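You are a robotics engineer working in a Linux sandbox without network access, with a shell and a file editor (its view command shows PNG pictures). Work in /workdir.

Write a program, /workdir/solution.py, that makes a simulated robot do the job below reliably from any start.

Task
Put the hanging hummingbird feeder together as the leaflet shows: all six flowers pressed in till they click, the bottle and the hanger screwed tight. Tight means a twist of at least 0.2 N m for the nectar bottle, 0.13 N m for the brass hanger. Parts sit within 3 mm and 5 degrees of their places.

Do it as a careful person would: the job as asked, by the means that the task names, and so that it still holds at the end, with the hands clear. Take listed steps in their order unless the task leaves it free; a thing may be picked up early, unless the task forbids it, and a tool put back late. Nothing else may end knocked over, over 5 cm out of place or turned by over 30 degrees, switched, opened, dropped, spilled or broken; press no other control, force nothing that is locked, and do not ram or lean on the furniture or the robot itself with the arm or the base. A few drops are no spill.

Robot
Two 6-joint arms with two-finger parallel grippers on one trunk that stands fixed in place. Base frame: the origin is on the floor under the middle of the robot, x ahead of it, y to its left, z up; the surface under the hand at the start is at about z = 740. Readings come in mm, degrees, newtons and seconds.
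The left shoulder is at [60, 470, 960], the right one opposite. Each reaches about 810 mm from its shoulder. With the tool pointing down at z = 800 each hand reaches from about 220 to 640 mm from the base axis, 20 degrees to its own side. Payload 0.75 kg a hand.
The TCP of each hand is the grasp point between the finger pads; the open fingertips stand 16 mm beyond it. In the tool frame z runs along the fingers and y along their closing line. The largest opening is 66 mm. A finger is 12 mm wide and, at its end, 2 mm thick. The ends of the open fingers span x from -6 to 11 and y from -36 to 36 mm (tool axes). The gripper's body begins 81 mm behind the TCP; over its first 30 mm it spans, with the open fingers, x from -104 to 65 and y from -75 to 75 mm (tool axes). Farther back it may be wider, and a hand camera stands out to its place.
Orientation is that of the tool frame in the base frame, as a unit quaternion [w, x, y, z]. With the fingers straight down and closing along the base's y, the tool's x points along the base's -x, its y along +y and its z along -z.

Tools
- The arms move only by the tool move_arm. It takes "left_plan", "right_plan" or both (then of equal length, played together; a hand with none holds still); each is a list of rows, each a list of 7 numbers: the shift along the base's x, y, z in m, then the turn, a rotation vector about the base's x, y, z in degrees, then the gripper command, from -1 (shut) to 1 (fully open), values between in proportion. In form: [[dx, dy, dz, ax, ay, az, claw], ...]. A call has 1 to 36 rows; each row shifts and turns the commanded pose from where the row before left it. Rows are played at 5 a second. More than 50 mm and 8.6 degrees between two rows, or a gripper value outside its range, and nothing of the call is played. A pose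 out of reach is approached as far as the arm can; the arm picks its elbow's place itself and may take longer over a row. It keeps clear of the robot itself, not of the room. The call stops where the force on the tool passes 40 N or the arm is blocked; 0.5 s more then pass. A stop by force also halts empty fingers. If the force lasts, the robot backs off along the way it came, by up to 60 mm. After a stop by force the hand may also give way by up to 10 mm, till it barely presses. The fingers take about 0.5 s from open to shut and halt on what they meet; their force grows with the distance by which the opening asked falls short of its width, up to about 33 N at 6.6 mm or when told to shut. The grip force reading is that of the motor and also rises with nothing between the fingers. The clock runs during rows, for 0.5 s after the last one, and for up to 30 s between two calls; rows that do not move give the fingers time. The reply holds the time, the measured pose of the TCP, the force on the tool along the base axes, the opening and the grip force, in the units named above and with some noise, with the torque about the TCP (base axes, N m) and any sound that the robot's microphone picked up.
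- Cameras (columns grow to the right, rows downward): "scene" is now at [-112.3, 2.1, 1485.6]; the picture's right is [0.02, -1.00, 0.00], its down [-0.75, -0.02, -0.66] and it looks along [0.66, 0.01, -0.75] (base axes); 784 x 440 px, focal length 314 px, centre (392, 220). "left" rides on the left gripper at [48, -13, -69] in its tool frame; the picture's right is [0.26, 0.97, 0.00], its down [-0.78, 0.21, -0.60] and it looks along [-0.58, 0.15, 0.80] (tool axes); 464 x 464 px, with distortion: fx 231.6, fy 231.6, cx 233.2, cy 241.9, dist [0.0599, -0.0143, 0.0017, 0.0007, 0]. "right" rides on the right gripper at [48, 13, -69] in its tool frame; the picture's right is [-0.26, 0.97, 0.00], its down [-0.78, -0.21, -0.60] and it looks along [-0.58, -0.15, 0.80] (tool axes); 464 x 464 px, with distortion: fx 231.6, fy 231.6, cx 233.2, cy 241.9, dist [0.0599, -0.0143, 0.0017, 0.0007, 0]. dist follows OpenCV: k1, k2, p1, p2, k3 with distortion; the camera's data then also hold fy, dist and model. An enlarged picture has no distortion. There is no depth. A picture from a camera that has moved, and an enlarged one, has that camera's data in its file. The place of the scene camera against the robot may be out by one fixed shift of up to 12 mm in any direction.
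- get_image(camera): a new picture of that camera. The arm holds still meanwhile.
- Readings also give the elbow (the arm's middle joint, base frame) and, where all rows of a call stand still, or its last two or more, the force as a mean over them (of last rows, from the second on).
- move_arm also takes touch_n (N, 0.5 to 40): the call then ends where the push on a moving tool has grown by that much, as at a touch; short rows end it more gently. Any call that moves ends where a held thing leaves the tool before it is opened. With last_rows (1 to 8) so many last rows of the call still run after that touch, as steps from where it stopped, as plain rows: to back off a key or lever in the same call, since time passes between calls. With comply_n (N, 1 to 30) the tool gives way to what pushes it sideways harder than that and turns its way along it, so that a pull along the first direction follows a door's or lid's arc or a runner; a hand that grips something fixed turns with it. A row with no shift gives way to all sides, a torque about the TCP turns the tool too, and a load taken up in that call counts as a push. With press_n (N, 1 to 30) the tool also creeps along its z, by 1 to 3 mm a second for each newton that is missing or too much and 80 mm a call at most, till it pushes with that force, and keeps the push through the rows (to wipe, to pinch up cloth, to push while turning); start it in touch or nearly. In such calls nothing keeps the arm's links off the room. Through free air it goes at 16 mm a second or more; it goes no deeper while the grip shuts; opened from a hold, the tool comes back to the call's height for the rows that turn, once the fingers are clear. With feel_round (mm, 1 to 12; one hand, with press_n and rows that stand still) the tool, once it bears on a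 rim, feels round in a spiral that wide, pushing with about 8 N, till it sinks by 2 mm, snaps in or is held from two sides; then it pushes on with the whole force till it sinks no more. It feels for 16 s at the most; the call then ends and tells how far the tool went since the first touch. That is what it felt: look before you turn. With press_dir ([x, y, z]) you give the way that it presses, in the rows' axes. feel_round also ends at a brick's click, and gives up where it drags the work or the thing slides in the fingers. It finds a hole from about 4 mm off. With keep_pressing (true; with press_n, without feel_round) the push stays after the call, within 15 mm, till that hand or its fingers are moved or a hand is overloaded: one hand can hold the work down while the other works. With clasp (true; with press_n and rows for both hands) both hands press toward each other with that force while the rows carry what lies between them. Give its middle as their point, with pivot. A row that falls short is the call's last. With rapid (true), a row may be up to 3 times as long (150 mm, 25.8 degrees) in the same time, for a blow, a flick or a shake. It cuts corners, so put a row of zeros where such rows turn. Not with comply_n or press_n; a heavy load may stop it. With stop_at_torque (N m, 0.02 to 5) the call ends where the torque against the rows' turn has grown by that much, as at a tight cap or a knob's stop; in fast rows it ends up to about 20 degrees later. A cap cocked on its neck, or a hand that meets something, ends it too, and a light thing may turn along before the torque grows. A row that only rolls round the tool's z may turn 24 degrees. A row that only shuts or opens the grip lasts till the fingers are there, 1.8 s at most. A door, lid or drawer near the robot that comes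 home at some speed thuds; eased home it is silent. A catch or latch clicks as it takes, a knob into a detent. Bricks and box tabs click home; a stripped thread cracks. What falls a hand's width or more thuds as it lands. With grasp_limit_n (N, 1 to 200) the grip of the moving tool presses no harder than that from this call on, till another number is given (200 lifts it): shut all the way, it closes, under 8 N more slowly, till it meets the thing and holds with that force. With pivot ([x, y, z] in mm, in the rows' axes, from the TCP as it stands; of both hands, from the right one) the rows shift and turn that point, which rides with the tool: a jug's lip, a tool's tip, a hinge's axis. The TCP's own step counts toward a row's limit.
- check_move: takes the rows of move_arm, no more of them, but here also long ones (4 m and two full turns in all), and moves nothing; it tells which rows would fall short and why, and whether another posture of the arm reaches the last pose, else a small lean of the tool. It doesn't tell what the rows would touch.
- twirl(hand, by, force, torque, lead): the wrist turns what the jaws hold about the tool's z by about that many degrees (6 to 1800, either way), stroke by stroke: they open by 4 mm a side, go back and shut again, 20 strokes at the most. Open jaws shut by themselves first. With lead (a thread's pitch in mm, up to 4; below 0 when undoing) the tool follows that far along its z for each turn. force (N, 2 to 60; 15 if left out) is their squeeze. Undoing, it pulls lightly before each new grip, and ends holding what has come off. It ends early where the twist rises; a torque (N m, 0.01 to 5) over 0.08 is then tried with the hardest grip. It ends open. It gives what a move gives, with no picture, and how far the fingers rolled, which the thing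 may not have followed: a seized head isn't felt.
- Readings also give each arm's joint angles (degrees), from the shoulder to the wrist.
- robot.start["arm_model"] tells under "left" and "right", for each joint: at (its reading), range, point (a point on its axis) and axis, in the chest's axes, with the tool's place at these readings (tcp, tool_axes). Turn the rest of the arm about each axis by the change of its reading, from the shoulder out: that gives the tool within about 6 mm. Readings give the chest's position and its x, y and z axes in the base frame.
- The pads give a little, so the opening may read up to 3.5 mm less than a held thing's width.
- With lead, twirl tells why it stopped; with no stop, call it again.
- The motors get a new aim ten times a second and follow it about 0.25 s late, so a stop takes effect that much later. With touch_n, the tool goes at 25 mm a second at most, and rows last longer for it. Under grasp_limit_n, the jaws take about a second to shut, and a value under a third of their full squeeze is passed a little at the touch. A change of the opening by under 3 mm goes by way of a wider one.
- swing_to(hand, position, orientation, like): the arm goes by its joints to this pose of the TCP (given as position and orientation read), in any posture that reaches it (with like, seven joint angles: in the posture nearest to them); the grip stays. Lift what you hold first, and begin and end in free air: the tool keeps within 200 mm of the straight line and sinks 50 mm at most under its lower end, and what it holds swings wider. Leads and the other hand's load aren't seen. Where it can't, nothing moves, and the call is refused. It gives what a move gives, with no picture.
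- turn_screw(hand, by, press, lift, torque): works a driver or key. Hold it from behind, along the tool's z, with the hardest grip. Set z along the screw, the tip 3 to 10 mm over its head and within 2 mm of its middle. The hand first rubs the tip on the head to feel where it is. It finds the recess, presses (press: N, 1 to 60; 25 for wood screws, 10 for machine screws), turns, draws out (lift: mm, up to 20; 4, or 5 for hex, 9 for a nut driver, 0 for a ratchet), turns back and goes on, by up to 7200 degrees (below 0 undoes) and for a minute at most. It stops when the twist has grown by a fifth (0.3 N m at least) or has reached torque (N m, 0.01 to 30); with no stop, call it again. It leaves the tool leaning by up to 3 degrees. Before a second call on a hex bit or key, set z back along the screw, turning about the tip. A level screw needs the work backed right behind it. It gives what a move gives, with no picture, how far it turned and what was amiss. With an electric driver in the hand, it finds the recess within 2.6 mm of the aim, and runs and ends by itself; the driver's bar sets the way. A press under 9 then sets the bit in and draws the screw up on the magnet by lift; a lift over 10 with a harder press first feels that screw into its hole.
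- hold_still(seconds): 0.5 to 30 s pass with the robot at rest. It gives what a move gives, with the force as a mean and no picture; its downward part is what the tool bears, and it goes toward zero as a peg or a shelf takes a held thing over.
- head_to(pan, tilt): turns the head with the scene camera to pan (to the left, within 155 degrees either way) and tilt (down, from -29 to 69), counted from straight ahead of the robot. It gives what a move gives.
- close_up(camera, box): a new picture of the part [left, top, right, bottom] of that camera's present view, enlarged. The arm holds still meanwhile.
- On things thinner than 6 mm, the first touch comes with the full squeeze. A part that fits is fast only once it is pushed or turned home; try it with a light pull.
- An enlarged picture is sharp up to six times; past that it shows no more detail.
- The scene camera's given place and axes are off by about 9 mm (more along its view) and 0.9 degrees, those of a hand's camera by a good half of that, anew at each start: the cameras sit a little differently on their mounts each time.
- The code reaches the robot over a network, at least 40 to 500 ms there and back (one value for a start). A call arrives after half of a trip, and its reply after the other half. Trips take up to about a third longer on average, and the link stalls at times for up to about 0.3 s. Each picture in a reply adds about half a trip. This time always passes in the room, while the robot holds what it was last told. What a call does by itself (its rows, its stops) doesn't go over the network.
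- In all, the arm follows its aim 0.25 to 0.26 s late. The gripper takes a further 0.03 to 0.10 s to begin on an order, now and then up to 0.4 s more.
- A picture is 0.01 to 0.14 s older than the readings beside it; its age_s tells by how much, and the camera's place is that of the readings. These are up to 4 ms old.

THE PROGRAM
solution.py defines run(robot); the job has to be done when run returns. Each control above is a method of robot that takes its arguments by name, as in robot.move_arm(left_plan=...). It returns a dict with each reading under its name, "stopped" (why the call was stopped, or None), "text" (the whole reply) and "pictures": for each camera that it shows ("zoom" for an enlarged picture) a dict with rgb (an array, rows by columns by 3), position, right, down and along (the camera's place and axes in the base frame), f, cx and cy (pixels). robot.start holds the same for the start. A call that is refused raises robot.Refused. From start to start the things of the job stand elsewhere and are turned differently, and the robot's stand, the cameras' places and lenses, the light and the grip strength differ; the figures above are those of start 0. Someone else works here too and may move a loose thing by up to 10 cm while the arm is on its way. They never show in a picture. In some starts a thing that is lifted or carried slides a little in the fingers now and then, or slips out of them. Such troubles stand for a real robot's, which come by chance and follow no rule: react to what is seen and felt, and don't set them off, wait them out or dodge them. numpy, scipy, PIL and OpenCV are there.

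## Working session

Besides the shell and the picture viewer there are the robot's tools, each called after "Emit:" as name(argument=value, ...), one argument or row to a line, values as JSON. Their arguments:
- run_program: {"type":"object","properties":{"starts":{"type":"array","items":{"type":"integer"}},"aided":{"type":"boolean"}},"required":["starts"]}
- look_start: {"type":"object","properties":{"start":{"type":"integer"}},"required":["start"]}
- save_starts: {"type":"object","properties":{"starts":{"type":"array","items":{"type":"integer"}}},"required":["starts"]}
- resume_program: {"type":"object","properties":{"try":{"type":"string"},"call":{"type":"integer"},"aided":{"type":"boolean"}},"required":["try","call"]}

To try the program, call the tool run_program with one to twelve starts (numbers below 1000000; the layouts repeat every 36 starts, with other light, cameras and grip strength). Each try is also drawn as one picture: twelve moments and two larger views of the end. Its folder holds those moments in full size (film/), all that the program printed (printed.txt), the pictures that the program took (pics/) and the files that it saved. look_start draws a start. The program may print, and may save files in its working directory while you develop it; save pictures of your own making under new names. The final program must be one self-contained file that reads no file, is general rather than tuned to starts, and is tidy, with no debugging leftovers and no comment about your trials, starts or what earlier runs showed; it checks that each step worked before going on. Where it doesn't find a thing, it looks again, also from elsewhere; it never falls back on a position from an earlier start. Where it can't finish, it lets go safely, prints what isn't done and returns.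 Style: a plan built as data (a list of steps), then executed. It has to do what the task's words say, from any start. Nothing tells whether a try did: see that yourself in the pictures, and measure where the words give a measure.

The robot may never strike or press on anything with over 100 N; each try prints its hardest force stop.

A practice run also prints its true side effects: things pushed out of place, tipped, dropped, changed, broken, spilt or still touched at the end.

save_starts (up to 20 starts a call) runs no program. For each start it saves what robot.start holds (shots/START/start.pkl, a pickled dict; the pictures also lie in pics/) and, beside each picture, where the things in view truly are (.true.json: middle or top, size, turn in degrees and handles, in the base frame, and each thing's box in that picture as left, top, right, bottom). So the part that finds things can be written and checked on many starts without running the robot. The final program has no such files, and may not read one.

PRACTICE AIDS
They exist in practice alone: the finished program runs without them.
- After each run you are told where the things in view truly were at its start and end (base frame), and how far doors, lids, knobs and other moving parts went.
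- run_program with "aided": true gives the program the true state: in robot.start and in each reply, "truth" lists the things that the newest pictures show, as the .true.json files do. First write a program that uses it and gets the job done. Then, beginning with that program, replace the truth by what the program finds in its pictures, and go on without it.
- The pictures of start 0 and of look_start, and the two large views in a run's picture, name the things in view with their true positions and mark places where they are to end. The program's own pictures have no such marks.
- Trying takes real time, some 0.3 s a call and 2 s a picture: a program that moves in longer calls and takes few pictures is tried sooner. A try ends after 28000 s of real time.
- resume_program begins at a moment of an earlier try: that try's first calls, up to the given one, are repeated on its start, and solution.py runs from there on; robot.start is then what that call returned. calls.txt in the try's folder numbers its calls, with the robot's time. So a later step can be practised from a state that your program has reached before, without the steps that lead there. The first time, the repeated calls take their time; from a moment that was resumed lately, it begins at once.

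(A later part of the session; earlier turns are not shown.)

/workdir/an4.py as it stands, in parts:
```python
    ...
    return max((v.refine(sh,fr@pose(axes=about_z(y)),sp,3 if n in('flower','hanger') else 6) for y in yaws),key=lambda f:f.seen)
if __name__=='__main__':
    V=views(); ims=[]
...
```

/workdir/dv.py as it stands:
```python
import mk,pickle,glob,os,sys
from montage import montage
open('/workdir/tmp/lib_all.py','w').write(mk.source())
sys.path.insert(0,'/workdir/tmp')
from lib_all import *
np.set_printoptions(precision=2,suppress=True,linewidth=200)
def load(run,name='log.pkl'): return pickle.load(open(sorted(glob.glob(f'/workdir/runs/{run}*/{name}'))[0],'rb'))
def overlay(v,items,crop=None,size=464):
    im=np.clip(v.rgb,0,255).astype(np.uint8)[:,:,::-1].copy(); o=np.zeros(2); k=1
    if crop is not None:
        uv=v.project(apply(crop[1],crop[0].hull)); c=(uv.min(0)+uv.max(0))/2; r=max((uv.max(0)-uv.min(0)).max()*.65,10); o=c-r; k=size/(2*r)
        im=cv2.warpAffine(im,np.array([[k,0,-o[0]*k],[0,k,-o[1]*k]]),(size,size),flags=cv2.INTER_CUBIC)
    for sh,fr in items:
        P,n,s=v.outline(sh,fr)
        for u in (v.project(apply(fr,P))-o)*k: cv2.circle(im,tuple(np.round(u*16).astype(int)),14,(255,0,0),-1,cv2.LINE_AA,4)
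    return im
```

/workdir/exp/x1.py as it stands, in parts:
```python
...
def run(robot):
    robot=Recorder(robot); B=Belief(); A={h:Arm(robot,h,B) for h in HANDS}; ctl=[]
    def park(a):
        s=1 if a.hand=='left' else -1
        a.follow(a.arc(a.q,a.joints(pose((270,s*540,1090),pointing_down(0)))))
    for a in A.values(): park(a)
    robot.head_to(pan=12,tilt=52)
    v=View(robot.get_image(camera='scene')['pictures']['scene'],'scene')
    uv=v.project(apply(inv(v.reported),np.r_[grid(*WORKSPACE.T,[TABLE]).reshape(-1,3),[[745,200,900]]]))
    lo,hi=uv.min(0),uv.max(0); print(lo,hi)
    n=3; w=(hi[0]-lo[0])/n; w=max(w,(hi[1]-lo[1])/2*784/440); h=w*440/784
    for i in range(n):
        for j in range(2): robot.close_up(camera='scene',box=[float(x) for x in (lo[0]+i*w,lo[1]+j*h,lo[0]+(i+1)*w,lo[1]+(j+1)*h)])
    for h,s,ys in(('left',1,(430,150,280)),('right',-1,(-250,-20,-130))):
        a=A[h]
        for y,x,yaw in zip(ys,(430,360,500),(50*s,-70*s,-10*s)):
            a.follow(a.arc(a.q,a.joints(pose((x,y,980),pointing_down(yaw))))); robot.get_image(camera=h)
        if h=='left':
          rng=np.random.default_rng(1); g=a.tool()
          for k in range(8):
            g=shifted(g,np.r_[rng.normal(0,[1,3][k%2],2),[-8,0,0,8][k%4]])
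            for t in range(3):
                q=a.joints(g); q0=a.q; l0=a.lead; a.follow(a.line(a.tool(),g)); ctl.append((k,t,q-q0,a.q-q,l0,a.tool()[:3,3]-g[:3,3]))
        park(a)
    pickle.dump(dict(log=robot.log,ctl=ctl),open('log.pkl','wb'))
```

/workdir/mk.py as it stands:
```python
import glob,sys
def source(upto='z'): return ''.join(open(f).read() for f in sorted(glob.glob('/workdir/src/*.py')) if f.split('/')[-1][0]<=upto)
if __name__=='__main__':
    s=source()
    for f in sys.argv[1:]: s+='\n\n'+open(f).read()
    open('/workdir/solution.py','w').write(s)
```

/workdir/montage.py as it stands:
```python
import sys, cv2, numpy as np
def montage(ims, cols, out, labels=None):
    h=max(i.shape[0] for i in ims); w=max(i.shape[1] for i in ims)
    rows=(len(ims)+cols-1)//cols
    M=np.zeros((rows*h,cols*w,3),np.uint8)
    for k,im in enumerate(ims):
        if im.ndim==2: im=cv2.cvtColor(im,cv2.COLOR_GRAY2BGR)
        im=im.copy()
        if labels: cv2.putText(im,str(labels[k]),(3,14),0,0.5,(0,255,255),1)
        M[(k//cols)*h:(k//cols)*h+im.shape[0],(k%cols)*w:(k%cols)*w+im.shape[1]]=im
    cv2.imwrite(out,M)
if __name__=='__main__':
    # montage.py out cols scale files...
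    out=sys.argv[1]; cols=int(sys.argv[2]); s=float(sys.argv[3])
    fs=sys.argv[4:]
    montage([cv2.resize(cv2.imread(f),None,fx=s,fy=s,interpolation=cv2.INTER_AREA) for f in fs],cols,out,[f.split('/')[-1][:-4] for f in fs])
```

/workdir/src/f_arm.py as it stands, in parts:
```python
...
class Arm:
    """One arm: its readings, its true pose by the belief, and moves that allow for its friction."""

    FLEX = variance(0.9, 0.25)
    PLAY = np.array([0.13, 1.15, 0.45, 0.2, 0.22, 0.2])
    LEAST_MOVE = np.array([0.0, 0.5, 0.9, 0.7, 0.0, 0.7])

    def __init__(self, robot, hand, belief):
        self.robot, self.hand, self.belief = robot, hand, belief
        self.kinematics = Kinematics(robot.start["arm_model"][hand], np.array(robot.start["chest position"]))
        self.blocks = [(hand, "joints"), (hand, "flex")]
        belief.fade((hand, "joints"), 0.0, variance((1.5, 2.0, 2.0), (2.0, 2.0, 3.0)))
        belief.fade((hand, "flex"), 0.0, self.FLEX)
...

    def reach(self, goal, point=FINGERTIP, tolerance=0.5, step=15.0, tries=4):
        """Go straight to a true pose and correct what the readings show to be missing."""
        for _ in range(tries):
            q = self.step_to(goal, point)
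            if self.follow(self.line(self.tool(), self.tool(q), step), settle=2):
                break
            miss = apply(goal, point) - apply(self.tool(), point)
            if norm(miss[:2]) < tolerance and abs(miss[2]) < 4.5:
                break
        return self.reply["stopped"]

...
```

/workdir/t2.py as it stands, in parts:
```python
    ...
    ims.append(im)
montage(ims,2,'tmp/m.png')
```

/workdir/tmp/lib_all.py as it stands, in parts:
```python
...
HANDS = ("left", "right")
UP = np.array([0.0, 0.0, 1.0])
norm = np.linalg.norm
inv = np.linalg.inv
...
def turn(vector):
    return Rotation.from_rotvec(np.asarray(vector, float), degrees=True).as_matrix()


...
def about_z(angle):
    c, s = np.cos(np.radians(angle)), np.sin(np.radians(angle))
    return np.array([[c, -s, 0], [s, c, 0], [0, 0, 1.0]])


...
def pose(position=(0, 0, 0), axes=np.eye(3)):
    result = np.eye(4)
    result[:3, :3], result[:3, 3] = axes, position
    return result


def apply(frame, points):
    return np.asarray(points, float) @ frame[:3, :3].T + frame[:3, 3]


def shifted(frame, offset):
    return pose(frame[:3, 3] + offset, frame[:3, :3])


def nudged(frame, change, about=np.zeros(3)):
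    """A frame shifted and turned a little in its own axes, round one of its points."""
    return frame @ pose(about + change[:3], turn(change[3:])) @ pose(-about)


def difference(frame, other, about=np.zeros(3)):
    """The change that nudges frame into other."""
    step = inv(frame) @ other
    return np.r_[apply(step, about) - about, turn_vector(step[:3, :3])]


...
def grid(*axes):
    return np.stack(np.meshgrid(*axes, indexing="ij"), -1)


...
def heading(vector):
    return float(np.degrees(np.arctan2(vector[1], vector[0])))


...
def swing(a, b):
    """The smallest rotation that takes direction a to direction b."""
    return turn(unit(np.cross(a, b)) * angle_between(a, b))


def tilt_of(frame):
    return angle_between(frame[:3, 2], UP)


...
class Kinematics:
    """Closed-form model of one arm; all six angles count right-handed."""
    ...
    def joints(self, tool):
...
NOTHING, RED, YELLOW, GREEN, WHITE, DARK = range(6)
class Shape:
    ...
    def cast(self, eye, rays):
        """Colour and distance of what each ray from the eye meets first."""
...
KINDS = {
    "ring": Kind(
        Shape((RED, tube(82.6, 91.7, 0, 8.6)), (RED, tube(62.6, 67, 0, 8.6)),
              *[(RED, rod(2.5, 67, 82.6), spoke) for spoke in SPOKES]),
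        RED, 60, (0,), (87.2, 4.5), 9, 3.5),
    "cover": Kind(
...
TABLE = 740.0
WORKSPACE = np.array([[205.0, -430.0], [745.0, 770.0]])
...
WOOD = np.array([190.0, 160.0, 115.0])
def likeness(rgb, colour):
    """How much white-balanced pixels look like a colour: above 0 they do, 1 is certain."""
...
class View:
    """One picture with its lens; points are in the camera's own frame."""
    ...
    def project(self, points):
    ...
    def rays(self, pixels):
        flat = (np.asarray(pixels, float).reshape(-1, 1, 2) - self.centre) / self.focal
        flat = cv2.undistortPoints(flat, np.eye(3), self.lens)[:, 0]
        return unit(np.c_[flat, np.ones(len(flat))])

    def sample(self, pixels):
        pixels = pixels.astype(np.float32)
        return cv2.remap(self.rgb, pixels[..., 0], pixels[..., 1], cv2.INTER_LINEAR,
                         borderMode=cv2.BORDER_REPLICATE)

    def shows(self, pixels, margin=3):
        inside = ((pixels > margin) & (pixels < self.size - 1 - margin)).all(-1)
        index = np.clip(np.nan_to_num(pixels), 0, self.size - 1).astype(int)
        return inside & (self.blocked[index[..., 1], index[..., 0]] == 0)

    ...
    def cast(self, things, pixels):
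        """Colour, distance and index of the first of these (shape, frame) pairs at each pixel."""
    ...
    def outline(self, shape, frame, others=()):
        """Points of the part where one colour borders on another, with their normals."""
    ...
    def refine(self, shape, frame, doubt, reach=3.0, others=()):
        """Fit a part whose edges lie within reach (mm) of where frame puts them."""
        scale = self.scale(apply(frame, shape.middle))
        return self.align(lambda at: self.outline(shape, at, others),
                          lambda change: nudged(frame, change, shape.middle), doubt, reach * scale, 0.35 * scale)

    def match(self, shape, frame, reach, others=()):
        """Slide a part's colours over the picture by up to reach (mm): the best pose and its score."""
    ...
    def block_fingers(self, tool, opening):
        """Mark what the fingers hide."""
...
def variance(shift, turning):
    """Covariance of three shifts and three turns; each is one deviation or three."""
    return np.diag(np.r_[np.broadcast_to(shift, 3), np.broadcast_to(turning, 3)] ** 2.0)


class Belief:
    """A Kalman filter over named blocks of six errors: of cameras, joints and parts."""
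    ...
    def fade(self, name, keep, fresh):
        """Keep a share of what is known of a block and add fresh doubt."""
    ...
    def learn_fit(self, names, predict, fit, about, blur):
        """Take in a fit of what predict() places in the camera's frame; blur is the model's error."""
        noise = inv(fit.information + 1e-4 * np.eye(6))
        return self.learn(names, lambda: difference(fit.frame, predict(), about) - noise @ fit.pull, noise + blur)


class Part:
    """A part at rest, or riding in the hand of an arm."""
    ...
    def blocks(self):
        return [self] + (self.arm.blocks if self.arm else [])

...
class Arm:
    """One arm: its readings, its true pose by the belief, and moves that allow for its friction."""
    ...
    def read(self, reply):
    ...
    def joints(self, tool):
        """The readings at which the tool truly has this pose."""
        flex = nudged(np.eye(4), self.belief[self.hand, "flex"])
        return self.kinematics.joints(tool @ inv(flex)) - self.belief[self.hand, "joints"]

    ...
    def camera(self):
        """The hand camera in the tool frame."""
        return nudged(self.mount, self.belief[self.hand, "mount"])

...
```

Emit:
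run_program(
  starts=[11,8],
  aided=true,
)

```text
start 11: the program ran to its end; ended at 147 s after 98 calls; force stops 0; side effects: none; picture: runs/010_start11/film.png
truly, at the start (base frame, mm): feeder basin middle [321.0, 236.0, 764.0], turned -154.0 degrees; perch ring middle [475.0, 488.0, 763.0], turned -92.0 degrees; feeder cover middle [322.0, 24.0, 758.0], turned -19.0 degrees; ant moat middle [537.0, 156.0, 753.0], turned 51.0 degrees; feeder flower middle [438.0, -123.0, 758.0], turned 130.0 degrees; feeder flower middle [308.0, -151.0, 760.0], turned -90.0 degrees; feeder flower middle [435.0, -67.0, 758.0], turned -71.0 degrees; feeder flower middle [432.0, 28.0, 758.0], turned 45.0 degrees; feeder flower middle [254.0, -103.0, 749.0], turned 126.0 degrees; feeder flower middle [355.0, -237.0, 749.0], turned -140.0 degrees; nectar bottle middle [587.0, -61.0, 821.0], turned -31.0 degrees; brass hanger middle [477.0, 105.0, 750.0], turned -174.0 degrees; right feeder parts board middle [410.0, -55.0, 752.0], turned -90.0 degrees; left feeder parts board middle [475.0, 488.0, 749.0], turned -92.0 degrees
truly, at the end (base frame, mm): feeder basin middle [321.0, 236.0, 764.0], turned -154.0 degrees; perch ring middle [475.0, 488.0, 763.0], turned -92.0 degrees; feeder cover middle [322.0, 24.0, 758.0], turned -19.0 degrees; ant moat middle [537.0, 156.0, 753.0], turned 51.0 degrees; feeder flower middle [438.0, -123.0, 758.0], turned 130.0 degrees; feeder flower middle [308.0, -151.0, 760.0], turned -90.0 degrees; feeder flower middle [435.0, -67.0, 758.0], turned -71.0 degrees; feeder flower middle [432.0, 28.0, 758.0], turned 45.0 degrees; feeder flower middle [254.0, -103.0, 749.0], turned 126.0 degrees; feeder flower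 middle [355.0, -237.0, 749.0], turned -140.0 degrees; nectar bottle middle [587.0, -61.0, 821.0], turned -31.0 degrees; brass hanger middle [477.0, 105.0, 750.0], turned -174.0 degrees; left feeder parts board middle [475.0, 488.0, 749.0], turned -92.0 degrees; yellow face cloth middle [656.0, 713.0, 760.0], its own corners [[558.0, 727.0, 743.0], [635.0, 656.0, 743.0], [829.0, 732.0, 743.0], [625.0, 823.0, 745.0]], 34% lying open

start 8: the program ran to its end; ended at 186 s after 98 calls; force stops 0; side effects: none; picture: runs/010_start8/film.png
truly, at the start (base frame, mm): feeder basin middle [432.0, 111.0, 764.0], turned 170.0 degrees; perch ring middle [517.0, 333.0, 763.0], turned -91.0 degrees; feeder cover middle [404.0, -155.0, 758.0], turned -90.0 degrees; ant moat middle [518.0, -246.0, 762.0], turned -169.0 degrees; feeder flower middle [618.0, -248.0, 749.0], turned -131.0 degrees; feeder flower middle [326.0, -346.0, 749.0], turned 94.0 degrees; feeder flower middle [297.0, 33.0, 749.0], turned 148.0 degrees; feeder flower middle [393.0, -351.0, 749.0], turned 82.0 degrees; feeder flower middle [467.0, -340.0, 749.0], turned 41.0 degrees; feeder flower middle [302.0, -240.0, 749.0], turned 121.0 degrees; nectar bottle middle [628.0, -137.0, 821.0], turned -45.0 degrees; brass hanger middle [416.0, -25.0, 761.0], turned 163.0 degrees; right feeder parts board middle [460.0, -205.0, 752.0], turned -90.0 degrees; left feeder parts board middle [517.0, 333.0, 749.0], turned -91.0 degrees
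truly, at the end (base frame, mm): feeder basin middle [432.0, 111.0, 764.0], turned 170.0 degrees; perch ring middle [517.0, 333.0, 763.0], turned -91.0 degrees; feeder cover middle [404.0, -155.0, 758.0], turned -90.0 degrees; ant moat middle [518.0, -246.0, 762.0], turned -169.0 degrees; feeder flower middle [618.0, -248.0, 749.0], turned -131.0 degrees; feeder flower middle [326.0, -346.0, 749.0], turned 94.0 degrees; feeder flower middle [297.0, 33.0, 749.0], turned 148.0 degrees; feeder flower middle [393.0, -351.0, 749.0], turned 82.0 degrees; feeder flower middle [467.0, -340.0, 749.0], turned 41.0 degrees; feeder flower middle [302.0, -240.0, 749.0], turned 121.0 degrees; nectar bottle middle [628.0, -137.0, 821.0], turned -45.0 degrees; brass hanger middle [416.0, -25.0, 761.0], turned 163.0 degrees; yellow face cloth middle [706.0, 563.0, 760.0], its own corners [[608.0, 577.0, 743.0], [685.0, 505.0, 743.0], [879.0, 582.0, 743.0], [675.0, 673.0, 745.0]], 34% lying open; left feeder parts board middle [517.0, 333.0, 749.0], turned -91.0 degrees
```

```bash
cd /workdir && cat > t3.py <<'E'
from dv import *
for f in sorted(glob.glob(f'runs/{sys.argv[1]}_*/log.pkl')):
    C=pickle.load(open(f,'rb'))['ctl']; n=len(C)//12
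    e=np.array([c[6] for c in C]).reshape(12,n,3); l=norm(e[...,:2],axis=2)
    print('lat med',np.median(l,0),'max',l.max(0)); print('z mean',e[...,2].mean(0),'sd',e[...,2].std(0),'tilt',np.array([c[7] for c in C]).reshape(12,n).max(0))
    dq=np.array([c[3] for c in C]); er=np.array([c[4] for c in C]); l0=np.array([c[5] for c in C])
    for j in range(6):
        o=[]
        for nm,m in(('frozen',abs(dq[:,j])<.02),('same',(abs(dq[:,j])>.02)&(dq[:,j]*l0[:,j]>0)),('rev',(abs(dq[:,j])>.02)&(dq[:,j]*l0[:,j]<0))):
            x=er[m,j]*np.sign(l0[m,j] if nm=='frozen' else dq[m,j]); o.append(f'{nm} n{m.sum()} {x.mean():.2f}±{x.std():.2f}' if m.sum() else '')
        print(j,*o)
E
python3 t3.py 010
```

```text
lat med [1.85 0.99 1.34 0.93 1.1  1.21 1.01] max [3.68 2.24 2.35 2.03 4.66 3.88 2.34]
z mean [-1.44 -0.99  0.23 -0.01  1.5  -0.19 -0.39] sd [2.1  2.54 1.83 1.73 1.27 1.39 1.2 ] tilt [0.83 1.35 1.75 1.9  1.4  1.61 1.15]
0 frozen n9 0.05±0.03 same n30 0.02±0.17 rev n45 0.02±0.11
1 frozen n46 0.11±0.09 same n27 -0.16±0.19 rev n11 0.12±0.31
2 frozen n57 0.09±0.17 same n13 -0.02±0.35 rev n14 0.47±0.45
3 frozen n80 0.01±0.12 same n2 -0.13±0.14 rev n2 0.23±0.27
4 frozen n1 0.02±0.00 same n39 -0.04±0.25 rev n44 0.16±0.34
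5 frozen n74 0.04±0.16 same n2 0.64±0.19 rev n8 -0.04±0.37
lat med [1.26 0.92 1.07 0.7  0.78 0.81 0.8 ] max [2.8  1.64 1.88 2.11 2.15 1.91 2.17]
z mean [-0.93 -0.79  0.02 -0.85  1.55  0.43 -0.3 ] sd [2.1  2.41 1.52 1.46 0.62 0.84 1.04] tilt [1.09 0.99 1.16 1.18 0.84 1.   1.03]
0 frozen n11 0.03±0.02 same n44 0.03±0.08 rev n29 -0.05±0.07
1 frozen n53 0.08±0.11 same n21 -0.21±0.17 rev n10 0.37±0.28
2 frozen n59 0.12±0.16 same n12 0.01±0.33 rev n13 0.26±0.27
3 frozen n79 0.00±0.07 same n1 -0.12±0.00 rev n4 0.13±0.19
4 frozen n3 0.01±0.05 same n44 0.01±0.29 rev n37 0.00±0.23
5 frozen n78 0.04±0.13  rev n6 0.08±0.19
```

```bash
cd /workdir && python3 - <<'E'
from dv import *
D=pickle.load(open('runs/010_start8/log.pkl','rb'))
st=D['log'][0][2]; K=Kinematics(st['arm_model']['left'],np.array(st['chest position']))
def tool(r,h='left'):
    w,x,y,z=r[h+'_orientation']; return pose(r[h+'_position'],Rotation.from_quat([x,y,z,w]).as_matrix())
c=tool(st); last=K.joints(c); lc=last; i=0
for n,k,r in D['log']:
    if n=='move_arm' and 'left_plan' in k:
        for row in k['left_plan']: c=pose(c[:3,3]+1000*np.array(row[:3]),turn(row[3:6])@c[:3,:3])
        q=K.joints(tool(r)); qc=K.joints(c); i+=1; J=[0,1,2,4]
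        if 9<i<42: print(len(k['left_plan']),'dc',(qc-lc)[J],'dq',(q-last)[J],'lead',(qc-q)[J],np.array(r['left_joint angles'])[[1,3,5]],r['left_force'])
        last=q; lc=qc
E
```

```text
8 dc [ -6.4  -17.25 -14.6   30.12] dq [ -6.29 -15.1  -14.28  29.2 ] lead [-0.55 -1.56  0.05 -0.64] [ 9.7 87.5 82.6] [-0.7, 0.0, -2.2]
6 dc [ 0.79  3.37  9.52 -9.93] dq [ 0.55  0.91  9.1  -9.65] lead [-0.3   0.9   0.47 -0.91] [10.6 96.5 73.1] [1.3, -0.6, 1.4]
3 dc [ 0.03  0.    0.   -0.46] dq [ 0.01  0.23  0.1  -0.43] lead [-0.29  0.67  0.38 -0.95] [10.9 96.6 72.6] [0.9, 1.1, 1.2]
3 dc [ 0.14  1.23  0.02 -0.5 ] dq [ 0.17  1.06 -0.01 -0.48] lead [-0.32  0.83  0.41 -0.97] [11.9 96.6 72.1] [0.7, 0.0, 1.2]
3 dc [-0.32 -0.   -0.    0.47] dq [0.07 0.01 0.11 0.01] lead [-0.71  0.82  0.3  -0.5 ] [11.9 96.7 72.2] [-1.6, 0.0, 0.0]
3 dc [-0.09 -0.01  2.19 -3.77] dq [-0.11  0.1   1.82 -2.97] lead [-0.68  0.71  0.67 -1.3 ] [12.  98.6 69.1] [1.4, 1.1, 2.6]
3 dc [-0.02 -0.   -0.    0.6 ] dq [ 0.03  0.01  0.16 -0.05] lead [-0.73  0.69  0.5  -0.65] [12.  98.7 69.1] [0.1, 0.4, -0.1]
3 dc [ 0.01  0.    0.   -0.49] dq [ 0.02 -0.02  0.13 -0.11] lead [-0.74  0.72  0.38 -1.04] [12.  98.8 69.1] [1.5, -0.2, 0.8]
6 dc [-12.94  16.55 -19.63   2.63] dq [-12.85  16.57 -18.86   2.26] lead [-0.82  0.7  -0.39 -0.67] [28.6 80.  71.3] [-5.3, 0.4, -1.3]
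6 dc [-0.37  3.64  4.45 -7.4 ] dq [-0.44  3.46  3.82 -7.16] lead [-0.76  0.88  0.24 -0.9 ] [32.  83.8 64.1] [0.8, -0.4, 1.6]
3 dc [ 0.32 -0.    0.   -0.22] dq [ 0.    0.13  0.   -0.13] lead [-0.44  0.75  0.24 -1.  ] [32.1 83.9 63.9] [0.9, -0.6, 0.8]
3 dc [-0.29  1.32  0.03 -0.96] dq [ 0.02  1.45  0.01 -0.76] lead [-0.75  0.62  0.26 -1.19] [33.6 83.9 63.1] [1.6, 0.4, 1.2]
3 dc [-0.03  0.    0.   -0.28] dq [-0.04 -0.03  0.18 -0.61] lead [-0.73  0.65  0.08 -0.86] [33.6 84.  62.6] [1.3, -0.8, 1.1]
3 dc [ 0.28  0.99  0.01 -0.58] dq [-0.03  0.75  0.22 -0.97] lead [-0.43  0.89 -0.13 -0.48] [34.3 84.2 61.6] [1.5, -1.1, 0.9]
3 dc [ 0.06 -0.   -0.    0.62] dq [0.06 0.15 0.06 0.48] lead [-0.42  0.74 -0.19 -0.33] [34.5 84.2 62.1] [-0.9, -0.2, 0.4]
3 dc [-0.02  0.01  0.   -0.96] dq [-0.    0.13 -0.06 -0.07] lead [-0.44  0.62 -0.13 -1.23] [34.6 84.2 62. ] [-0.8, 0.3, 1.9]
11 dc [-18.26 -26.07   2.39  21.18] dq [-17.97 -23.65   0.91  20.82] lead [-0.73 -1.8   1.35 -0.86] [11.  85.1 82.9] [4.7, -0.9, 0.5]
6 dc [-0.3   3.45  9.08 -9.55] dq [-0.33  1.22  9.38 -9.19] lead [-0.7   0.43  1.05 -1.22] [12.2 94.5 73.7] [0.8, -0.1, 1.8]
3 dc [-0.05  0.    0.   -0.3 ] dq [-0.04 -0.01  0.32 -0.3 ] lead [-0.71  0.45  0.74 -1.22] [12.2 94.7 73.4] [0.9, -0.1, 1.9]
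3 dc [-0.14 -0.01  1.7  -2.62] dq [-0.1   0.05  1.81 -2.79] lead [-0.74  0.39  0.63 -1.05] [12.2 96.6 70.6] [1.3, 0.3, 1.5]
3 dc [-0.05  0.   -0.   -0.02] dq [-0.07 -0.03  0.12 -0.09] lead [-0.72  0.41  0.51 -0.97] [12.2 96.7 70.6] [1.3, -0.4, 1.3]
3 dc [ 0.29  1.19  0.02 -0.31] dq [ 0.04  0.75  0.15 -0.45] lead [-0.47  0.85  0.38 -0.83] [13.  96.9 70. ] [0.3, -0.5, 1.9]
3 dc [ 0.02 -0.   -0.    0.01] dq [0.04 0.05 0.   0.06] lead [-0.49  0.8   0.38 -0.87] [13. 97. 70.] [0.6, 0.7, 1.3]
3 dc [-0.01  0.    0.   -0.06] dq [ 0.01 -0.02  0.11 -0.09] lead [-0.52  0.82  0.27 -0.84] [13. 97. 70.] [-0.2, 0.4, 1.9]
5 dc [  6.85  15.67 -18.01   2.12] dq [  6.5   15.82 -16.8    1.16] lead [-0.17  0.67 -0.94  0.12] [28.7 80.3 71.1] [-4.6, 1.8, -0.9]
5 dc [ 0.38  3.21  4.56 -7.42] dq [ 0.54  2.76  4.05 -7.04] lead [-0.33  1.12 -0.42 -0.27] [31.5 84.2 64.1] [1.7, -1.3, 0.8]
3 dc [-0.43  0.    0.   -0.51] dq [-0.16 -0.02  0.16 -0.48] lead [-0.61  1.14 -0.59 -0.29] [31.6 84.3 63.8] [-0.1, 1.1, 1.3]
3 dc [-0.41  2.18 -1.91 -0.71] dq [-0.37  2.32 -1.35 -0.38] lead [-0.65  1.   -1.15 -0.63] [33.8 83.  63.2] [-3.5, 1.8, 0.5]
3 dc [-0.06 -0.   -0.    0.57] dq [-0.04 -0.04 -0.01 -0.17] lead [-0.67  1.04 -1.14  0.12] [33.9 83.  63.1] [-2.1, 0.5, 0.1]
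3 dc [-0.03  1.26  0.03 -0.95] dq [-0.05  1.01 -0.05 -0.6 ] lead [-0.66  1.29 -1.06 -0.23] [34.8 83.  62.5] [-0.7, 0.0, 2.1]
3 dc [-0.01 -0.   -0.    0.81] dq [-0.03  0.26 -0.03  0.46] lead [-0.64  1.03 -1.04  0.12] [35.1 83.  63. ] [-1.0, 1.3, -0.3]
3 dc [ 0.28 -0.01  1.01 -0.82] dq [-0.   -0.    0.43 -0.43] lead [-0.36  1.01 -0.47 -0.26] [35.1 83.4 62.6] [1.8, -1.3, 1.6]
```

```bash
cd /workdir && sed -i 's/PLAY = np.array(\[0.13, 1.15, 0.45, 0.2, 0.22, 0.2\])/PLAY = np.array([0.13, 1.1, 0.4, 0.2, 0.25, 0.2])/; s/tolerance=0.5/tolerance=0.8/' src/f_arm.py && cat >> dv.py <<'E'
def log_of(run,s): return pickle.load(open(f'/workdir/runs/{run}_start{s}/log.pkl','rb'))['log']
def mosaic009(s):
    Z=[r['pictures']['zoom'] for n,k,r in log_of('009',s) if n=='close_up']
    return dict(Z[0],rgb=np.hstack([np.vstack([Z[2*i]['rgb'],Z[2*i+1]['rgb']]) for i in range(3)]))
E
python3 - <<'E'
from dv import *
ims=[]
for s,c,yaw,Z in((7,(410,-55),0,(749,765)),(7,(387,484),10,(749,759))):
    v=View(mosaic009(s),'scene')
    for z in Z:
        P=apply(pose((*c,z),about_z(yaw)),grid(np.arange(160,-160,-.75),np.arange(160,-160,-.75),[0])[:,:,0])
        im=v.sample(v.project(apply(inv(v.reported),P))).astype(np.uint8)[:,:,::-1].copy()
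        for k in range(-150,151,25):
            u=int((160-k)/.75); im[u,::4]=255; im[::4,u]=255; cv2.putText(im,str(k),(0,u),0,.35,(255,0,0)); cv2.putText(im,str(k),(u-10,10),0,.35,(255,0,0))
        ims.append(im)
montage(ims,4,'tmp/m.png')
E
```

```text
(no output)
```

View /workdir/tmp/m.png

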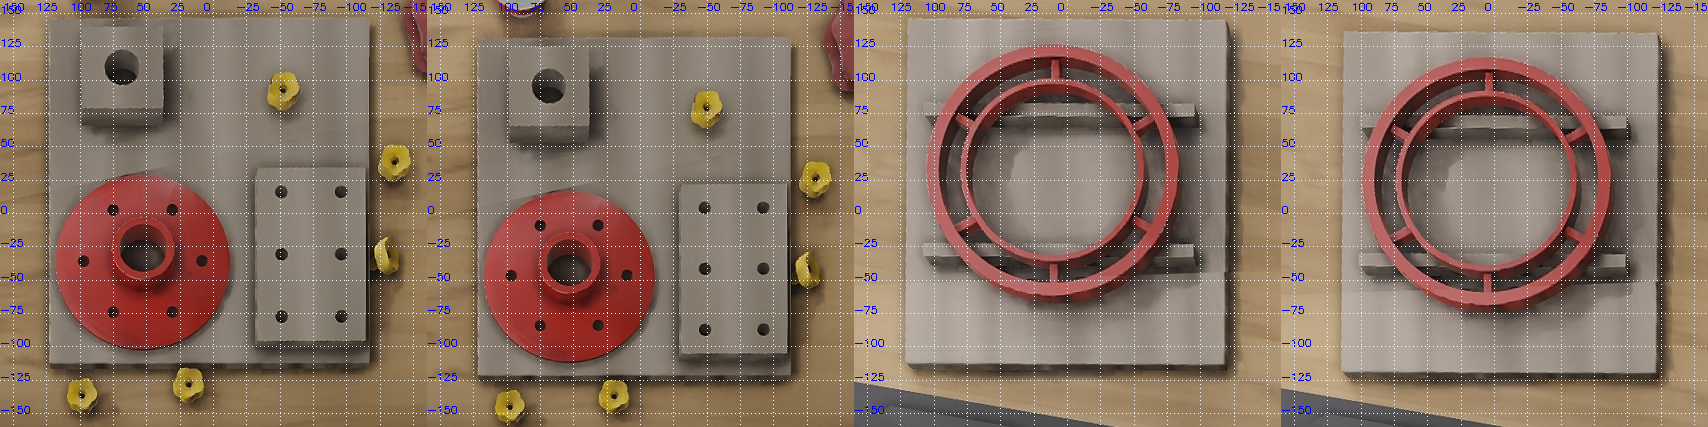

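```bash
cd /workdir && cat > src/g_world.py <<'E'


# ----------------------------------------------------------------- the table

class Slab(NamedTuple):
    """A raised flat on the table: the pose of its top, its half sizes and its corner radius."""
    top: np.ndarray
    half: tuple
    rounding: float = 0.0

    def aside(self, points):
        beyond = abs(apply(inv(self.top), points)[..., :2]) - self.half
        return norm(np.maximum(beyond, 0), axis=-1) + np.minimum(beyond.max(-1), 0) - self.rounding

    def distance(self, points):
        gaps = np.stack([self.aside(points), points[..., 2] - self.top[2, 3]], -1)
        return norm(np.maximum(gaps, 0), axis=-1) + np.minimum(gaps.max(-1), 0)


BOARD = ((0, 0, 9), (130, 120))
BLOCKS = [((-60, -75, 25), (64, 41)), ((77, 62, 25), (31, 31))]
BARS = [((52, 0, 19), (7, 100)), ((-52, 0, 19), (7, 100))]
BLOCK_HOLES = np.array([(x, y, 25) for x in (-106, -60, -14) for y in (-97, -53)] + [(77, 62, 25)], float)
ROBOT_DECK = Slab(pose((0, 0, 835)), (195, 700))
CELL = 3.0
MAP = grid(*(np.arange(low, high, CELL) for low, high in WORKSPACE.T), [TABLE])[:, :, 0]


class World:
    """What the cameras have shown of the table and the parts on it."""

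    ZOOM = 4

    def __init__(self, robot):
        self.robot, self.belief = robot, Belief()
        self.arms = {hand: Arm(robot, hand, self.belief) for hand in HANDS}
        self.parts, self.slabs, self.gains = [], [], {}
        self.room = np.zeros(MAP.shape[:2])
        self.belief.fade("scene", 0.0, variance(8.0, 0.7))

    # cameras

    def eye(self, view):
        """The true pose of the camera that has just taken this picture."""
        if view.camera == "scene":
            return nudged(view.reported, self.belief["scene"])
        arm = self.arms[view.camera]
        return arm.tool(view.q) @ arm.camera()

    def eye_blocks(self, view):
        return ["scene"] if view.camera == "scene" else [(view.camera, "mount"), *self.arms[view.camera].blocks]

    def develop(self, picture, camera):
        """A view with its white balance taken from the wood, and the fingers masked."""
        view = View(picture, camera, self.gains.get(camera, 1.0))
        arm = self.arms.get(camera)
        if arm:
            view.q = arm.kinematics.joints(view.reported @ inv(arm.mount))
            view.block_fingers(inv(arm.camera()), arm.opening)
        if camera not in self.gains:
            rgb, shown = self.overhead(view, 0)
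            rgb = rgb[shown & (rgb.max(2) > 70)]
            warmth = rgb[:, 0] / (rgb[:, 2] + 1)
            wood = rgb[(warmth > np.percentile(warmth, 45)) & (warmth < np.percentile(warmth, 80))]
            self.gains[camera] = WOOD / np.median(wood, axis=0)
            view.rgb *= np.float32(self.gains[camera])
        return view

    def hand_view(self, arm):
        return self.develop(self.robot.get_image(camera=arm.hand)["pictures"][arm.hand], arm.hand)

    def scene_view(self):
        """The whole table, pieced together from enlarged pictures."""
        whole = View(self.robot.get_image(camera="scene")["pictures"]["scene"], "scene")
        corners = np.r_[grid(*WORKSPACE.T, [TABLE]).reshape(-1, 3), [[*WORKSPACE[1] * (0.95, 0), TABLE + 170]]]
        pixels = whole.project(apply(inv(self.eye(whole)), corners))
        tile = whole.size // self.ZOOM
        counts = np.minimum(np.ceil(np.ptp(pixels, axis=0) / tile), self.ZOOM).astype(int)
        first = np.clip((pixels.min(0) + pixels.max(0) - counts * tile) // 2, 0, whole.size - counts * tile)
        tiles = [[self.robot.close_up(camera="scene", box=[*map(float, corner), *map(float, corner + tile)])
                  ["pictures"]["zoom"] for corner in column]
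                 for column in first + grid(*map(range, counts)) * tile]
        rgb = np.hstack([np.vstack([piece["rgb"] for piece in column]) for column in tiles])
        return self.develop(dict(tiles[0][0], rgb=rgb), "scene")

    def overhead(self, view, height):
        """The picture as seen from straight above, true at a height over the table."""
        points = apply(inv(self.eye(view)), MAP + UP * height)
        pixels = view.project(points)
        return view.sample(pixels), view.shows(pixels) & (points[..., 2] > 50)

    def find_fingers(self, arm, view):
        fit = view.find_fingers(inv(arm.camera()), arm.opening)
        return fit.support > 0.6 and self.belief.learn_fit(
            [(arm.hand, "mount")], lambda: inv(arm.camera()), fit, np.zeros(3), variance(0.25, 0.2))

    # boards and free room

    def find_boards(self, view):
        rgb, shown = self.overhead(view, BOARD[0][2])
        coloured = np.max([likeness(rgb, colour) for colour in (RED, GREEN, YELLOW)], axis=0) > 0
        grey = np.clip((rgb[..., 2] / (rgb.max(2) + 1) - 0.74) / 0.08, -1, 1) * (shown & ~coloured)
        grey = np.pad(np.where(rgb.max(2) < 60, 0, grey), 30).astype(np.float32)
        patch = grid(*[np.arange(-64, 65) * CELL] * 2, [0])[:, :, 0]
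        yaws, scores = np.arange(-90, 90, 1.5), []
        for yaw in yaws:
            aside = Slab(pose(axes=about_z(yaw)), BOARD[1]).aside(patch)
            template = np.select([aside < -15, aside < 0, aside < 12], [0.3, 1, -1], 0)
            scores.append(cv2.matchTemplate(grey, (template / abs(template).sum()).astype(np.float32), cv2.TM_CCORR))
        scores, self.slabs = np.array(scores), []
        middles = MAP[34:-34, 34:-34]
        while scores.max() > 0.4:
            k, i, j = np.unravel_index(scores.argmax(), scores.shape)
            scores[:, norm(middles - middles[i, j], axis=2) < 220] = 0
            frames = [pose(middles[i, j], about_z(yaws[k] + half)) for half in (0, 180)]
            holes = [self.dark_holes(view, frame) for frame in frames]
            frame = frames[np.argmax(holes)]
            self.slabs += [Slab(frame @ pose(top), half) for top, half in [BOARD, *(BLOCKS if max(holes) > 3 else BARS)]]

    def dark_holes(self, view, board):
        near = grid(*[np.arange(-12, 13, 3.0)] * 2, [0]).reshape(-1, 3)
        pixels = view.project(apply(inv(self.eye(view)) @ board, BLOCK_HOLES[:, None] + near))
        light = view.sample(pixels).max(2)
        return int((np.percentile(light, 2, axis=1) < 0.5 * np.median(light)).sum())

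    def find_room(self, view):
        """How far each place is from the table's edge and from things that are not parts or boards."""
        rgb, shown = self.overhead(view, 0)
        wood = np.max([likeness(rgb, colour) for colour in (RED, GREEN, YELLOW, WHITE, DARK)], axis=0) < 0
        pixels = view.project(apply(inv(self.eye(view)), MAP))
        known = (view.cast(self.things(view), pixels)[2] >= 0).reshape(wood.shape)
        for slab in self.slabs:
            known |= slab.aside(MAP) < 10
        foreign = ~(wood | ndimage.binary_dilation(known, iterations=4)) | ~shown
        foreign = ndimage.binary_opening(np.pad(foreign, 3, constant_values=True), iterations=2)
        self.room = CELL * ndimage.distance_transform_edt(~foreign)[3:-3, 3:-3]

    def floor(self, points, margin=0.0):
        """The height of what a thing would stand on at these places."""
        slabs = self.slabs + [Slab(part.frame() @ pose(UP * 4), (0, 0), part.shape.radius)
                              for part in self.parts if part.fitted and part.name == "cover"]
        heights = [np.where(slab.aside(points) < margin, slab.top[2, 3], TABLE) for slab in slabs]
        return np.max([np.full(points.shape[:-1], TABLE), *heights], axis=0)

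    def lowered(self, shape, frame, along=UP):
        """The frame slid along a direction till the part rests."""
        for _ in range(3):
            hull = apply(frame, shape.hull)
            frame = shifted(frame, along / along[2] * (self.floor(hull) - hull[:, 2]).max())
        return frame

    def rest_doubt(self, shape, frame, aside):
        """The doubt about a part that was lowered; it is larger where it may lean on an edge."""
        hull = apply(frame, shape.hull)
        feet = hull[hull[:, 2] < hull[:, 2].min() + 2]
        if np.ptp([self.floor(feet, -5), self.floor(feet, 5)]) > 1:
            return variance((aside, aside, 5), (5, 5, 30))
        if 10 < tilt_of(frame) < 170:
            return variance((aside, aside, 1), (6, 6, 30))
        return variance((aside, aside, 0.4), (0.4, 0.4, 30))

    # parts

    def things(self, view, but=None):
        eye = inv(self.eye(view))
        return [(part.shape, eye @ part.frame()) for part in self.parts if part is not but]

    def take_in(self, view, part, fit):
        middle = apply(fit.frame, part.shape.middle)
        error = 0.2 + 0.3 / view.scale(middle)
        ray = middle @ fit.frame[:3, :3] * error / part.shape.extent
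        blur = variance(0.5 * error, np.degrees(error / part.shape.extent) * np.array([1, 1, 2]))
        blur[:3, :3] += np.outer(ray, ray)
        return self.belief.learn_fit(self.eye_blocks(view) + part.blocks(),
                                     lambda: inv(self.eye(view)) @ part.frame(), fit, part.shape.middle, blur)

    def best_fit(self, view, kind, guess, doubt, reach, others):
        """The best of the fits from as many turns about the axis as the doubt calls for."""
        turns = [0.0]
        if kind.period and doubt[5, 5] > 10 ** 2:
            turns = np.arange(0, kind.period, kind.period / 4) - kind.period / 2
        return max((view.refine(kind.shape, guess @ pose(axes=about_z(angle)), doubt, reach, others)
                    for angle in turns), key=lambda fit: fit.support * fit.seen ** 0.3)

    def sight(self, view, part):
        """Correct the belief by the part's outline. True if seen, False if missed, None if out of view."""
        def predict():
            return inv(self.eye(view)) @ part.frame()

        guess, shape, others = predict(), part.shape, self.things(view, part)
        middle = apply(guess, shape.middle)
        if middle[2] < 25 or shape.extent * view.scale(middle) < 8 or len(view.outline(shape, guess, others)[0]) < 14:
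            return None
        doubt = self.belief.doubt(self.eye_blocks(view) + part.blocks(),
                                  lambda: difference(guess, predict(), shape.middle))
        reach = 1.5 + 2.5 * np.sqrt(np.trace(doubt[:3, :3]))
        if part.kind.count > 1 and reach > 30:
            return None
        if reach > 5:
            guess, _ = view.match(shape, guess, reach, others)
        reach = min(reach, 2 + shape.extent / 12)
        fit = self.best_fit(view, part.kind, guess, 2 * doubt + variance(0.5, 0.5), reach, others)
        return fit.support > 0.55 and fit.seen > 10 and self.take_in(view, part, fit)

    def observe(self, view):
        """Sight all parts, the large ones first."""
        return {part: self.sight(view, part) for part in sorted(self.parts, key=lambda part: -part.shape.extent)}

    def candidates(self, view, name, seed, reach):
        """Fits of one kind of part near a pixel, in each way that it can lie, with their quality."""
        kind, eye, others = KINDS[name], self.eye(view), self.things(view)
        ray, shape = eye[:3, :3] @ view.rays(seed)[0], kind.shape
        mark = UP * [profile[:, 1].mean() for colour, profile, _ in shape.bodies if colour == kind.colour][-1]
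        matches = []
        for tilt in kind.rests:
            for yaw in range(0, 360, 30) if tilt % 180 else np.arange(0, kind.period or 1, 45):
                axes = about_z(yaw) @ turn((tilt, 0, 0))
                frame = self.lowered(shape, pose(eye[:3, 3] + 100 * ray - axes @ mark, axes), ray)
                frame, score = view.match(shape, inv(eye) @ frame, reach, others)
                matches.append((score, tilt, eye @ frame))
        matches.sort(key=lambda match: -match[0])
        for tilt in kind.rests:
            for score, _, frame in [match for match in matches if match[1] == tilt][:2 if tilt % 180 else 1]:
                if score < max(0.3, 0.7 * matches[0][0]):
                    continue
                frame = self.lowered(shape, frame, apply(frame, shape.middle) - eye[:3, 3])
                doubt = self.rest_doubt(shape, frame, 6.0) + variance(1.0, 0.7)
                own = np.kron(np.eye(2), frame[:3, :3])
                fit = self.best_fit(view, kind, inv(eye) @ frame, own.T @ doubt @ own, 2 + shape.extent / 10, others)
                if fit.seen > 10:
                    yield fit.support * view.match(shape, fit.frame, 0, others)[1], name, frame, fit

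    def missing(self):
        return [name for name, kind in KINDS.items() if sum(part.name == name for part in self.parts) < kind.count]

    def patches(self, view, colour, within):
        """Middle (pixel), radius and area (mm) of each unexplained patch of a colour over the table."""
        eye = self.eye(view)
        mask = (likeness(cv2.blur(view.rgb, (3, 3)), colour) > 0.1) & (view.blocked == 0)
        rows, columns = np.nonzero(mask)
        explained = np.zeros_like(mask)
        if len(rows):
            explained[rows, columns] = view.cast(self.things(view), np.c_[columns, rows])[0] == colour
        mask &= ~ndimage.binary_dilation(explained, iterations=4)
        _, _, boxes, middles = cv2.connectedComponentsWithStats(mask.astype(np.uint8))
        for (_, _, *size, area), seed in zip(boxes[1:], middles[1:]):
            ray = eye[:3, :3] @ view.rays(seed)[0]
            if ray[2] < -0.15:
                places = [eye[:3, 3] + ray * (TABLE + height - eye[2, 3]) / ray[2] for height in (15, 120)]
                scale = view.scale(apply(inv(eye), places[0]))
                if any(within(place) for place in places[:2 if colour == RED else 1]) and area > 25:
                    yield seed, max(size) / 2 / scale, area / scale ** 2

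    def detect(self, view, within=lambda place: ((place[:2] > WORKSPACE[0]) & (place[:2] < WORKSPACE[1])).all()):
        """Add the missing parts that this picture shows."""
        for colour in (RED, GREEN, YELLOW):
            added = True
            while added and (names := [name for name in self.missing() if KINDS[name].colour == colour]):
                found = [candidate for seed, radius, area in self.patches(view, colour, within) for name in names
                         if area > KINDS[name].shape.radius * 6 and radius < 4 * KINDS[name].shape.extent
                         for candidate in self.candidates(view, name, seed, radius + 4)]
                added = False
                for quality, name, frame, fit in sorted(found, key=lambda candidate: -candidate[0]):
                    if quality > 0.33 and name in self.missing():
                        added |= self.adopt(view, name, frame, fit)

    def adopt(self, view, name, rest, fit):
        """Make a part of a fit, unless it lies in one that is known."""
        shape, frame = KINDS[name].shape, self.eye(view) @ fit.frame
        spot = view.project(apply(fit.frame, shape.middle))
        for other in self.parts:
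            apart = norm(view.project(apply(inv(self.eye(view)), other.middle())) - spot)
            if other.kind.colour == KINDS[name].colour and apart < 10 * view.scale(fit.frame[:3, 3]):
                return False
            if np.mean(other.shape.distance(apply(inv(other.frame()) @ frame, shape.hull)) < -2) > 0.1:
                return False
        if tilt_of(rest) % 180 < 1 or tilt_of(rest) > 179:
            frame = pose(frame[:3, 3], swing(frame[:3, 2], rest[:3, 2]) @ frame[:3, :3])
        frame = self.lowered(shape, frame, apply(frame, shape.middle) - self.eye(view)[:3, 3])
        part = Part(name, self.belief, frame, self.rest_doubt(shape, frame, 40.0))
        if not self.take_in(view, part, fit):
            return False
        self.parts.append(part)
        return True
E
cat > t4.py <<'E'
from dv import *
import time,lib_all
class Fake:
    def __init__(s,L): s.start=L[0][2]
def truth(L):
    T={}
    for n,k,r in L:
        for t in r.get('truth',[]) if not isinstance(r.get('truth'),dict) else r['truth']['things']: T[t['name'],tuple(t['centre'])]=t
    return list(T.values())
def errs(W,T):
    o=[]
    for p in W.parts:
        t=min((t for t in T if p.name in t['name']),key=lambda t:norm(p.middle()-t['centre']))
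        o.append(f"{p.name[:3]} {np.round(p.middle()-t['centre']).astype(int).tolist()} {tilt_of(p.frame()):.0f}/{t['tilt']}".replace(', ',','))
    return ' | '.join(o)
if __name__=='__main__':
  ims=[]
  for s in map(int,sys.argv[1:]):
    L=log_of('009',s); T=truth(L); W=World(Fake(L)); t0=time.time()
    Q=[]; ad=W.adopt
    def adopt(view,name,rest,fit):
        r=ad(view,name,rest,fit)
        if r: Q.append(f'{name[:3]} {fit.support:.2f}*{view.match(KINDS[name].shape,fit.frame,0,W.things(view,W.parts[-1]))[1]:.2f}')
        return r
    W.adopt=adopt
    v=W.develop(mosaic009(s),'scene'); W.find_boards(v); t1=time.time(); W.detect(v)
    print(s,W.gains['scene'],[(np.round(b.top[:3,3]).tolist(),round(heading(b.top[:3,0]))) for b in W.slabs[::3]],len(W.slabs),'t',round(t1-t0,1),round(time.time()-t1,1),W.missing()); print(*Q)
    ims.append(cv2.resize(overlay(v,W.things(v))[100:750,300:1900],None,fx=.6,fy=.6,interpolation=cv2.INTER_AREA))
    t0=time.time()
    for n,k,r in L:
        if n=='move_arm':
            for a in W.arms.values(): a.read(r)
        if n=='get_image' and k['camera']!='scene':
            a=W.arms[k['camera']]; u=W.develop(r['pictures'][a.hand],a.hand); f=W.find_fingers(a,u)
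            print(a.hand[0],int(f),''.join({True:p.name[0].upper(),False:p.name[0],None:'.'}[None if x is None else bool(x)] for p,x in W.observe(u).items()),end='  ')
    print('\n',errs(W,T),round(time.time()-t0,1)); print([W.belief[b].round(1).tolist() for b in('scene',('left','joints'),('right','joints'))])
  montage(ims,2,'tmp/m.png')
E
python3 t4.py 7 12
```

```text
7 [1.26 1.28 1.27] [([427.0, -49.0, 749.0], 0), ([403.0, 488.0, 749.0], 9)] 6 t 0.5 25.1 []
rin 0.81*0.83 bas 0.84*0.78 bot 0.81*0.78 cov 0.60*0.90 moa 0.69*0.91 flo 1.00*0.88 flo 0.92*0.86 flo 0.84*0.87 flo 0.84*0.85 flo 0.81*0.86 flo 0.81*0.83 han 0.86*0.70
l 1 R...........  l 1 .BBCMH..F.f.  l 0 R.B.m.......  r 1 ............  r 1 R.BCmHFf.Ff.  r 1 .b.C.HfF....  
 rin [4,1,-3] 0/0 | bas [3,1,0] 0/0 | bot [-5,0,0] 0/0 | cov [1,-1,-1] 0/0 | moa [-4,-2,0] 0/0 | flo [6,-2,0] 180/0 | flo [1,-2,1] 38/0 | flo [3,1,2] 46/0 | flo [1,0,0] 0/0 | flo [7,1,0] 180/0 | flo [0,2,1] 40/47 | han [-1,-2,0] 0/0 2.2
[[2.3, 12.9, -5.2, -0.1, -0.1, 0.2], [-0.3, 0.7, -0.5, 1.4, 0.2, -1.5], [-0.4, 0.1, 0.3, -0.1, 0.2, -2.0]]
12 [1.08 1.16 1.1 ] [([439.0, 560.0, 749.0], -6), ([391.0, 50.0, 749.0], -3)] 6 t 0.4 22.9 []
cov 0.96*0.94 bot 0.78*0.73 bas 0.70*0.66 rin 0.76*0.87 moa 0.69*0.92 flo 1.00*0.91 flo 0.95*0.88 flo 0.94*0.88 flo 0.94*0.87 flo 0.98*0.84 flo 0.91*0.88 han 0.76*0.76
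l 1 RBB.........  l 1 .BbCMh.F..f.  l 1 RBBC....F.f.  r 1 ............  r 1 rBBCmhFFF.fF  r 1 ....m.F.....  
 cov [-5,-1,0] 1/0 | bot [-7,-6,-1] 91/90 | bas [-5,-1,1] 0/0 | rin [-5,-3,-3] 1/0 | moa [-9,2,0] 0/0 | flo [-1,2,-1] 45/0 | flo [-5,0,0] 43/47 | flo [-4,-1,1] 41/0 | flo [-3,2,0] 0/0 | flo [-6,-2,2] 92/0 | flo [-1,0,0] 43/0 | han [6,0,-11] 115/0 2.5
[[6.6, 1.8, -2.0, 0.0, -0.8, 0.6], [1.0, -0.4, 1.2, -2.5, 0.2, 0.5], [1.5, 0.4, 0.4, -4.2, 0.5, -0.4]]
```

```bash
cd /workdir && cat > t5.py <<'E'
from t4 import *
ims=[]
for s in (7,12,11,3)[:3]:
    L=log_of('009',s); T=truth(L); W=World(Fake(L)); v=W.develop(mosaic009(s),'scene'); W.find_boards(v); W.detect(v)
    for p in W.parts:
        if p.name in('flower','hanger','moat'):
            f=inv(W.eye(v))@p.frame(); ims.append(overlay(v,[(p.shape,f)],(p.shape,f),170)); cv2.putText(ims[-1],f'{tilt_of(p.frame()):.0f}',(3,15),0,.5,(255,255,255))
montage(ims,8,'tmp/m.png')
E
python3 t5.py
```

```text
(no output)
```

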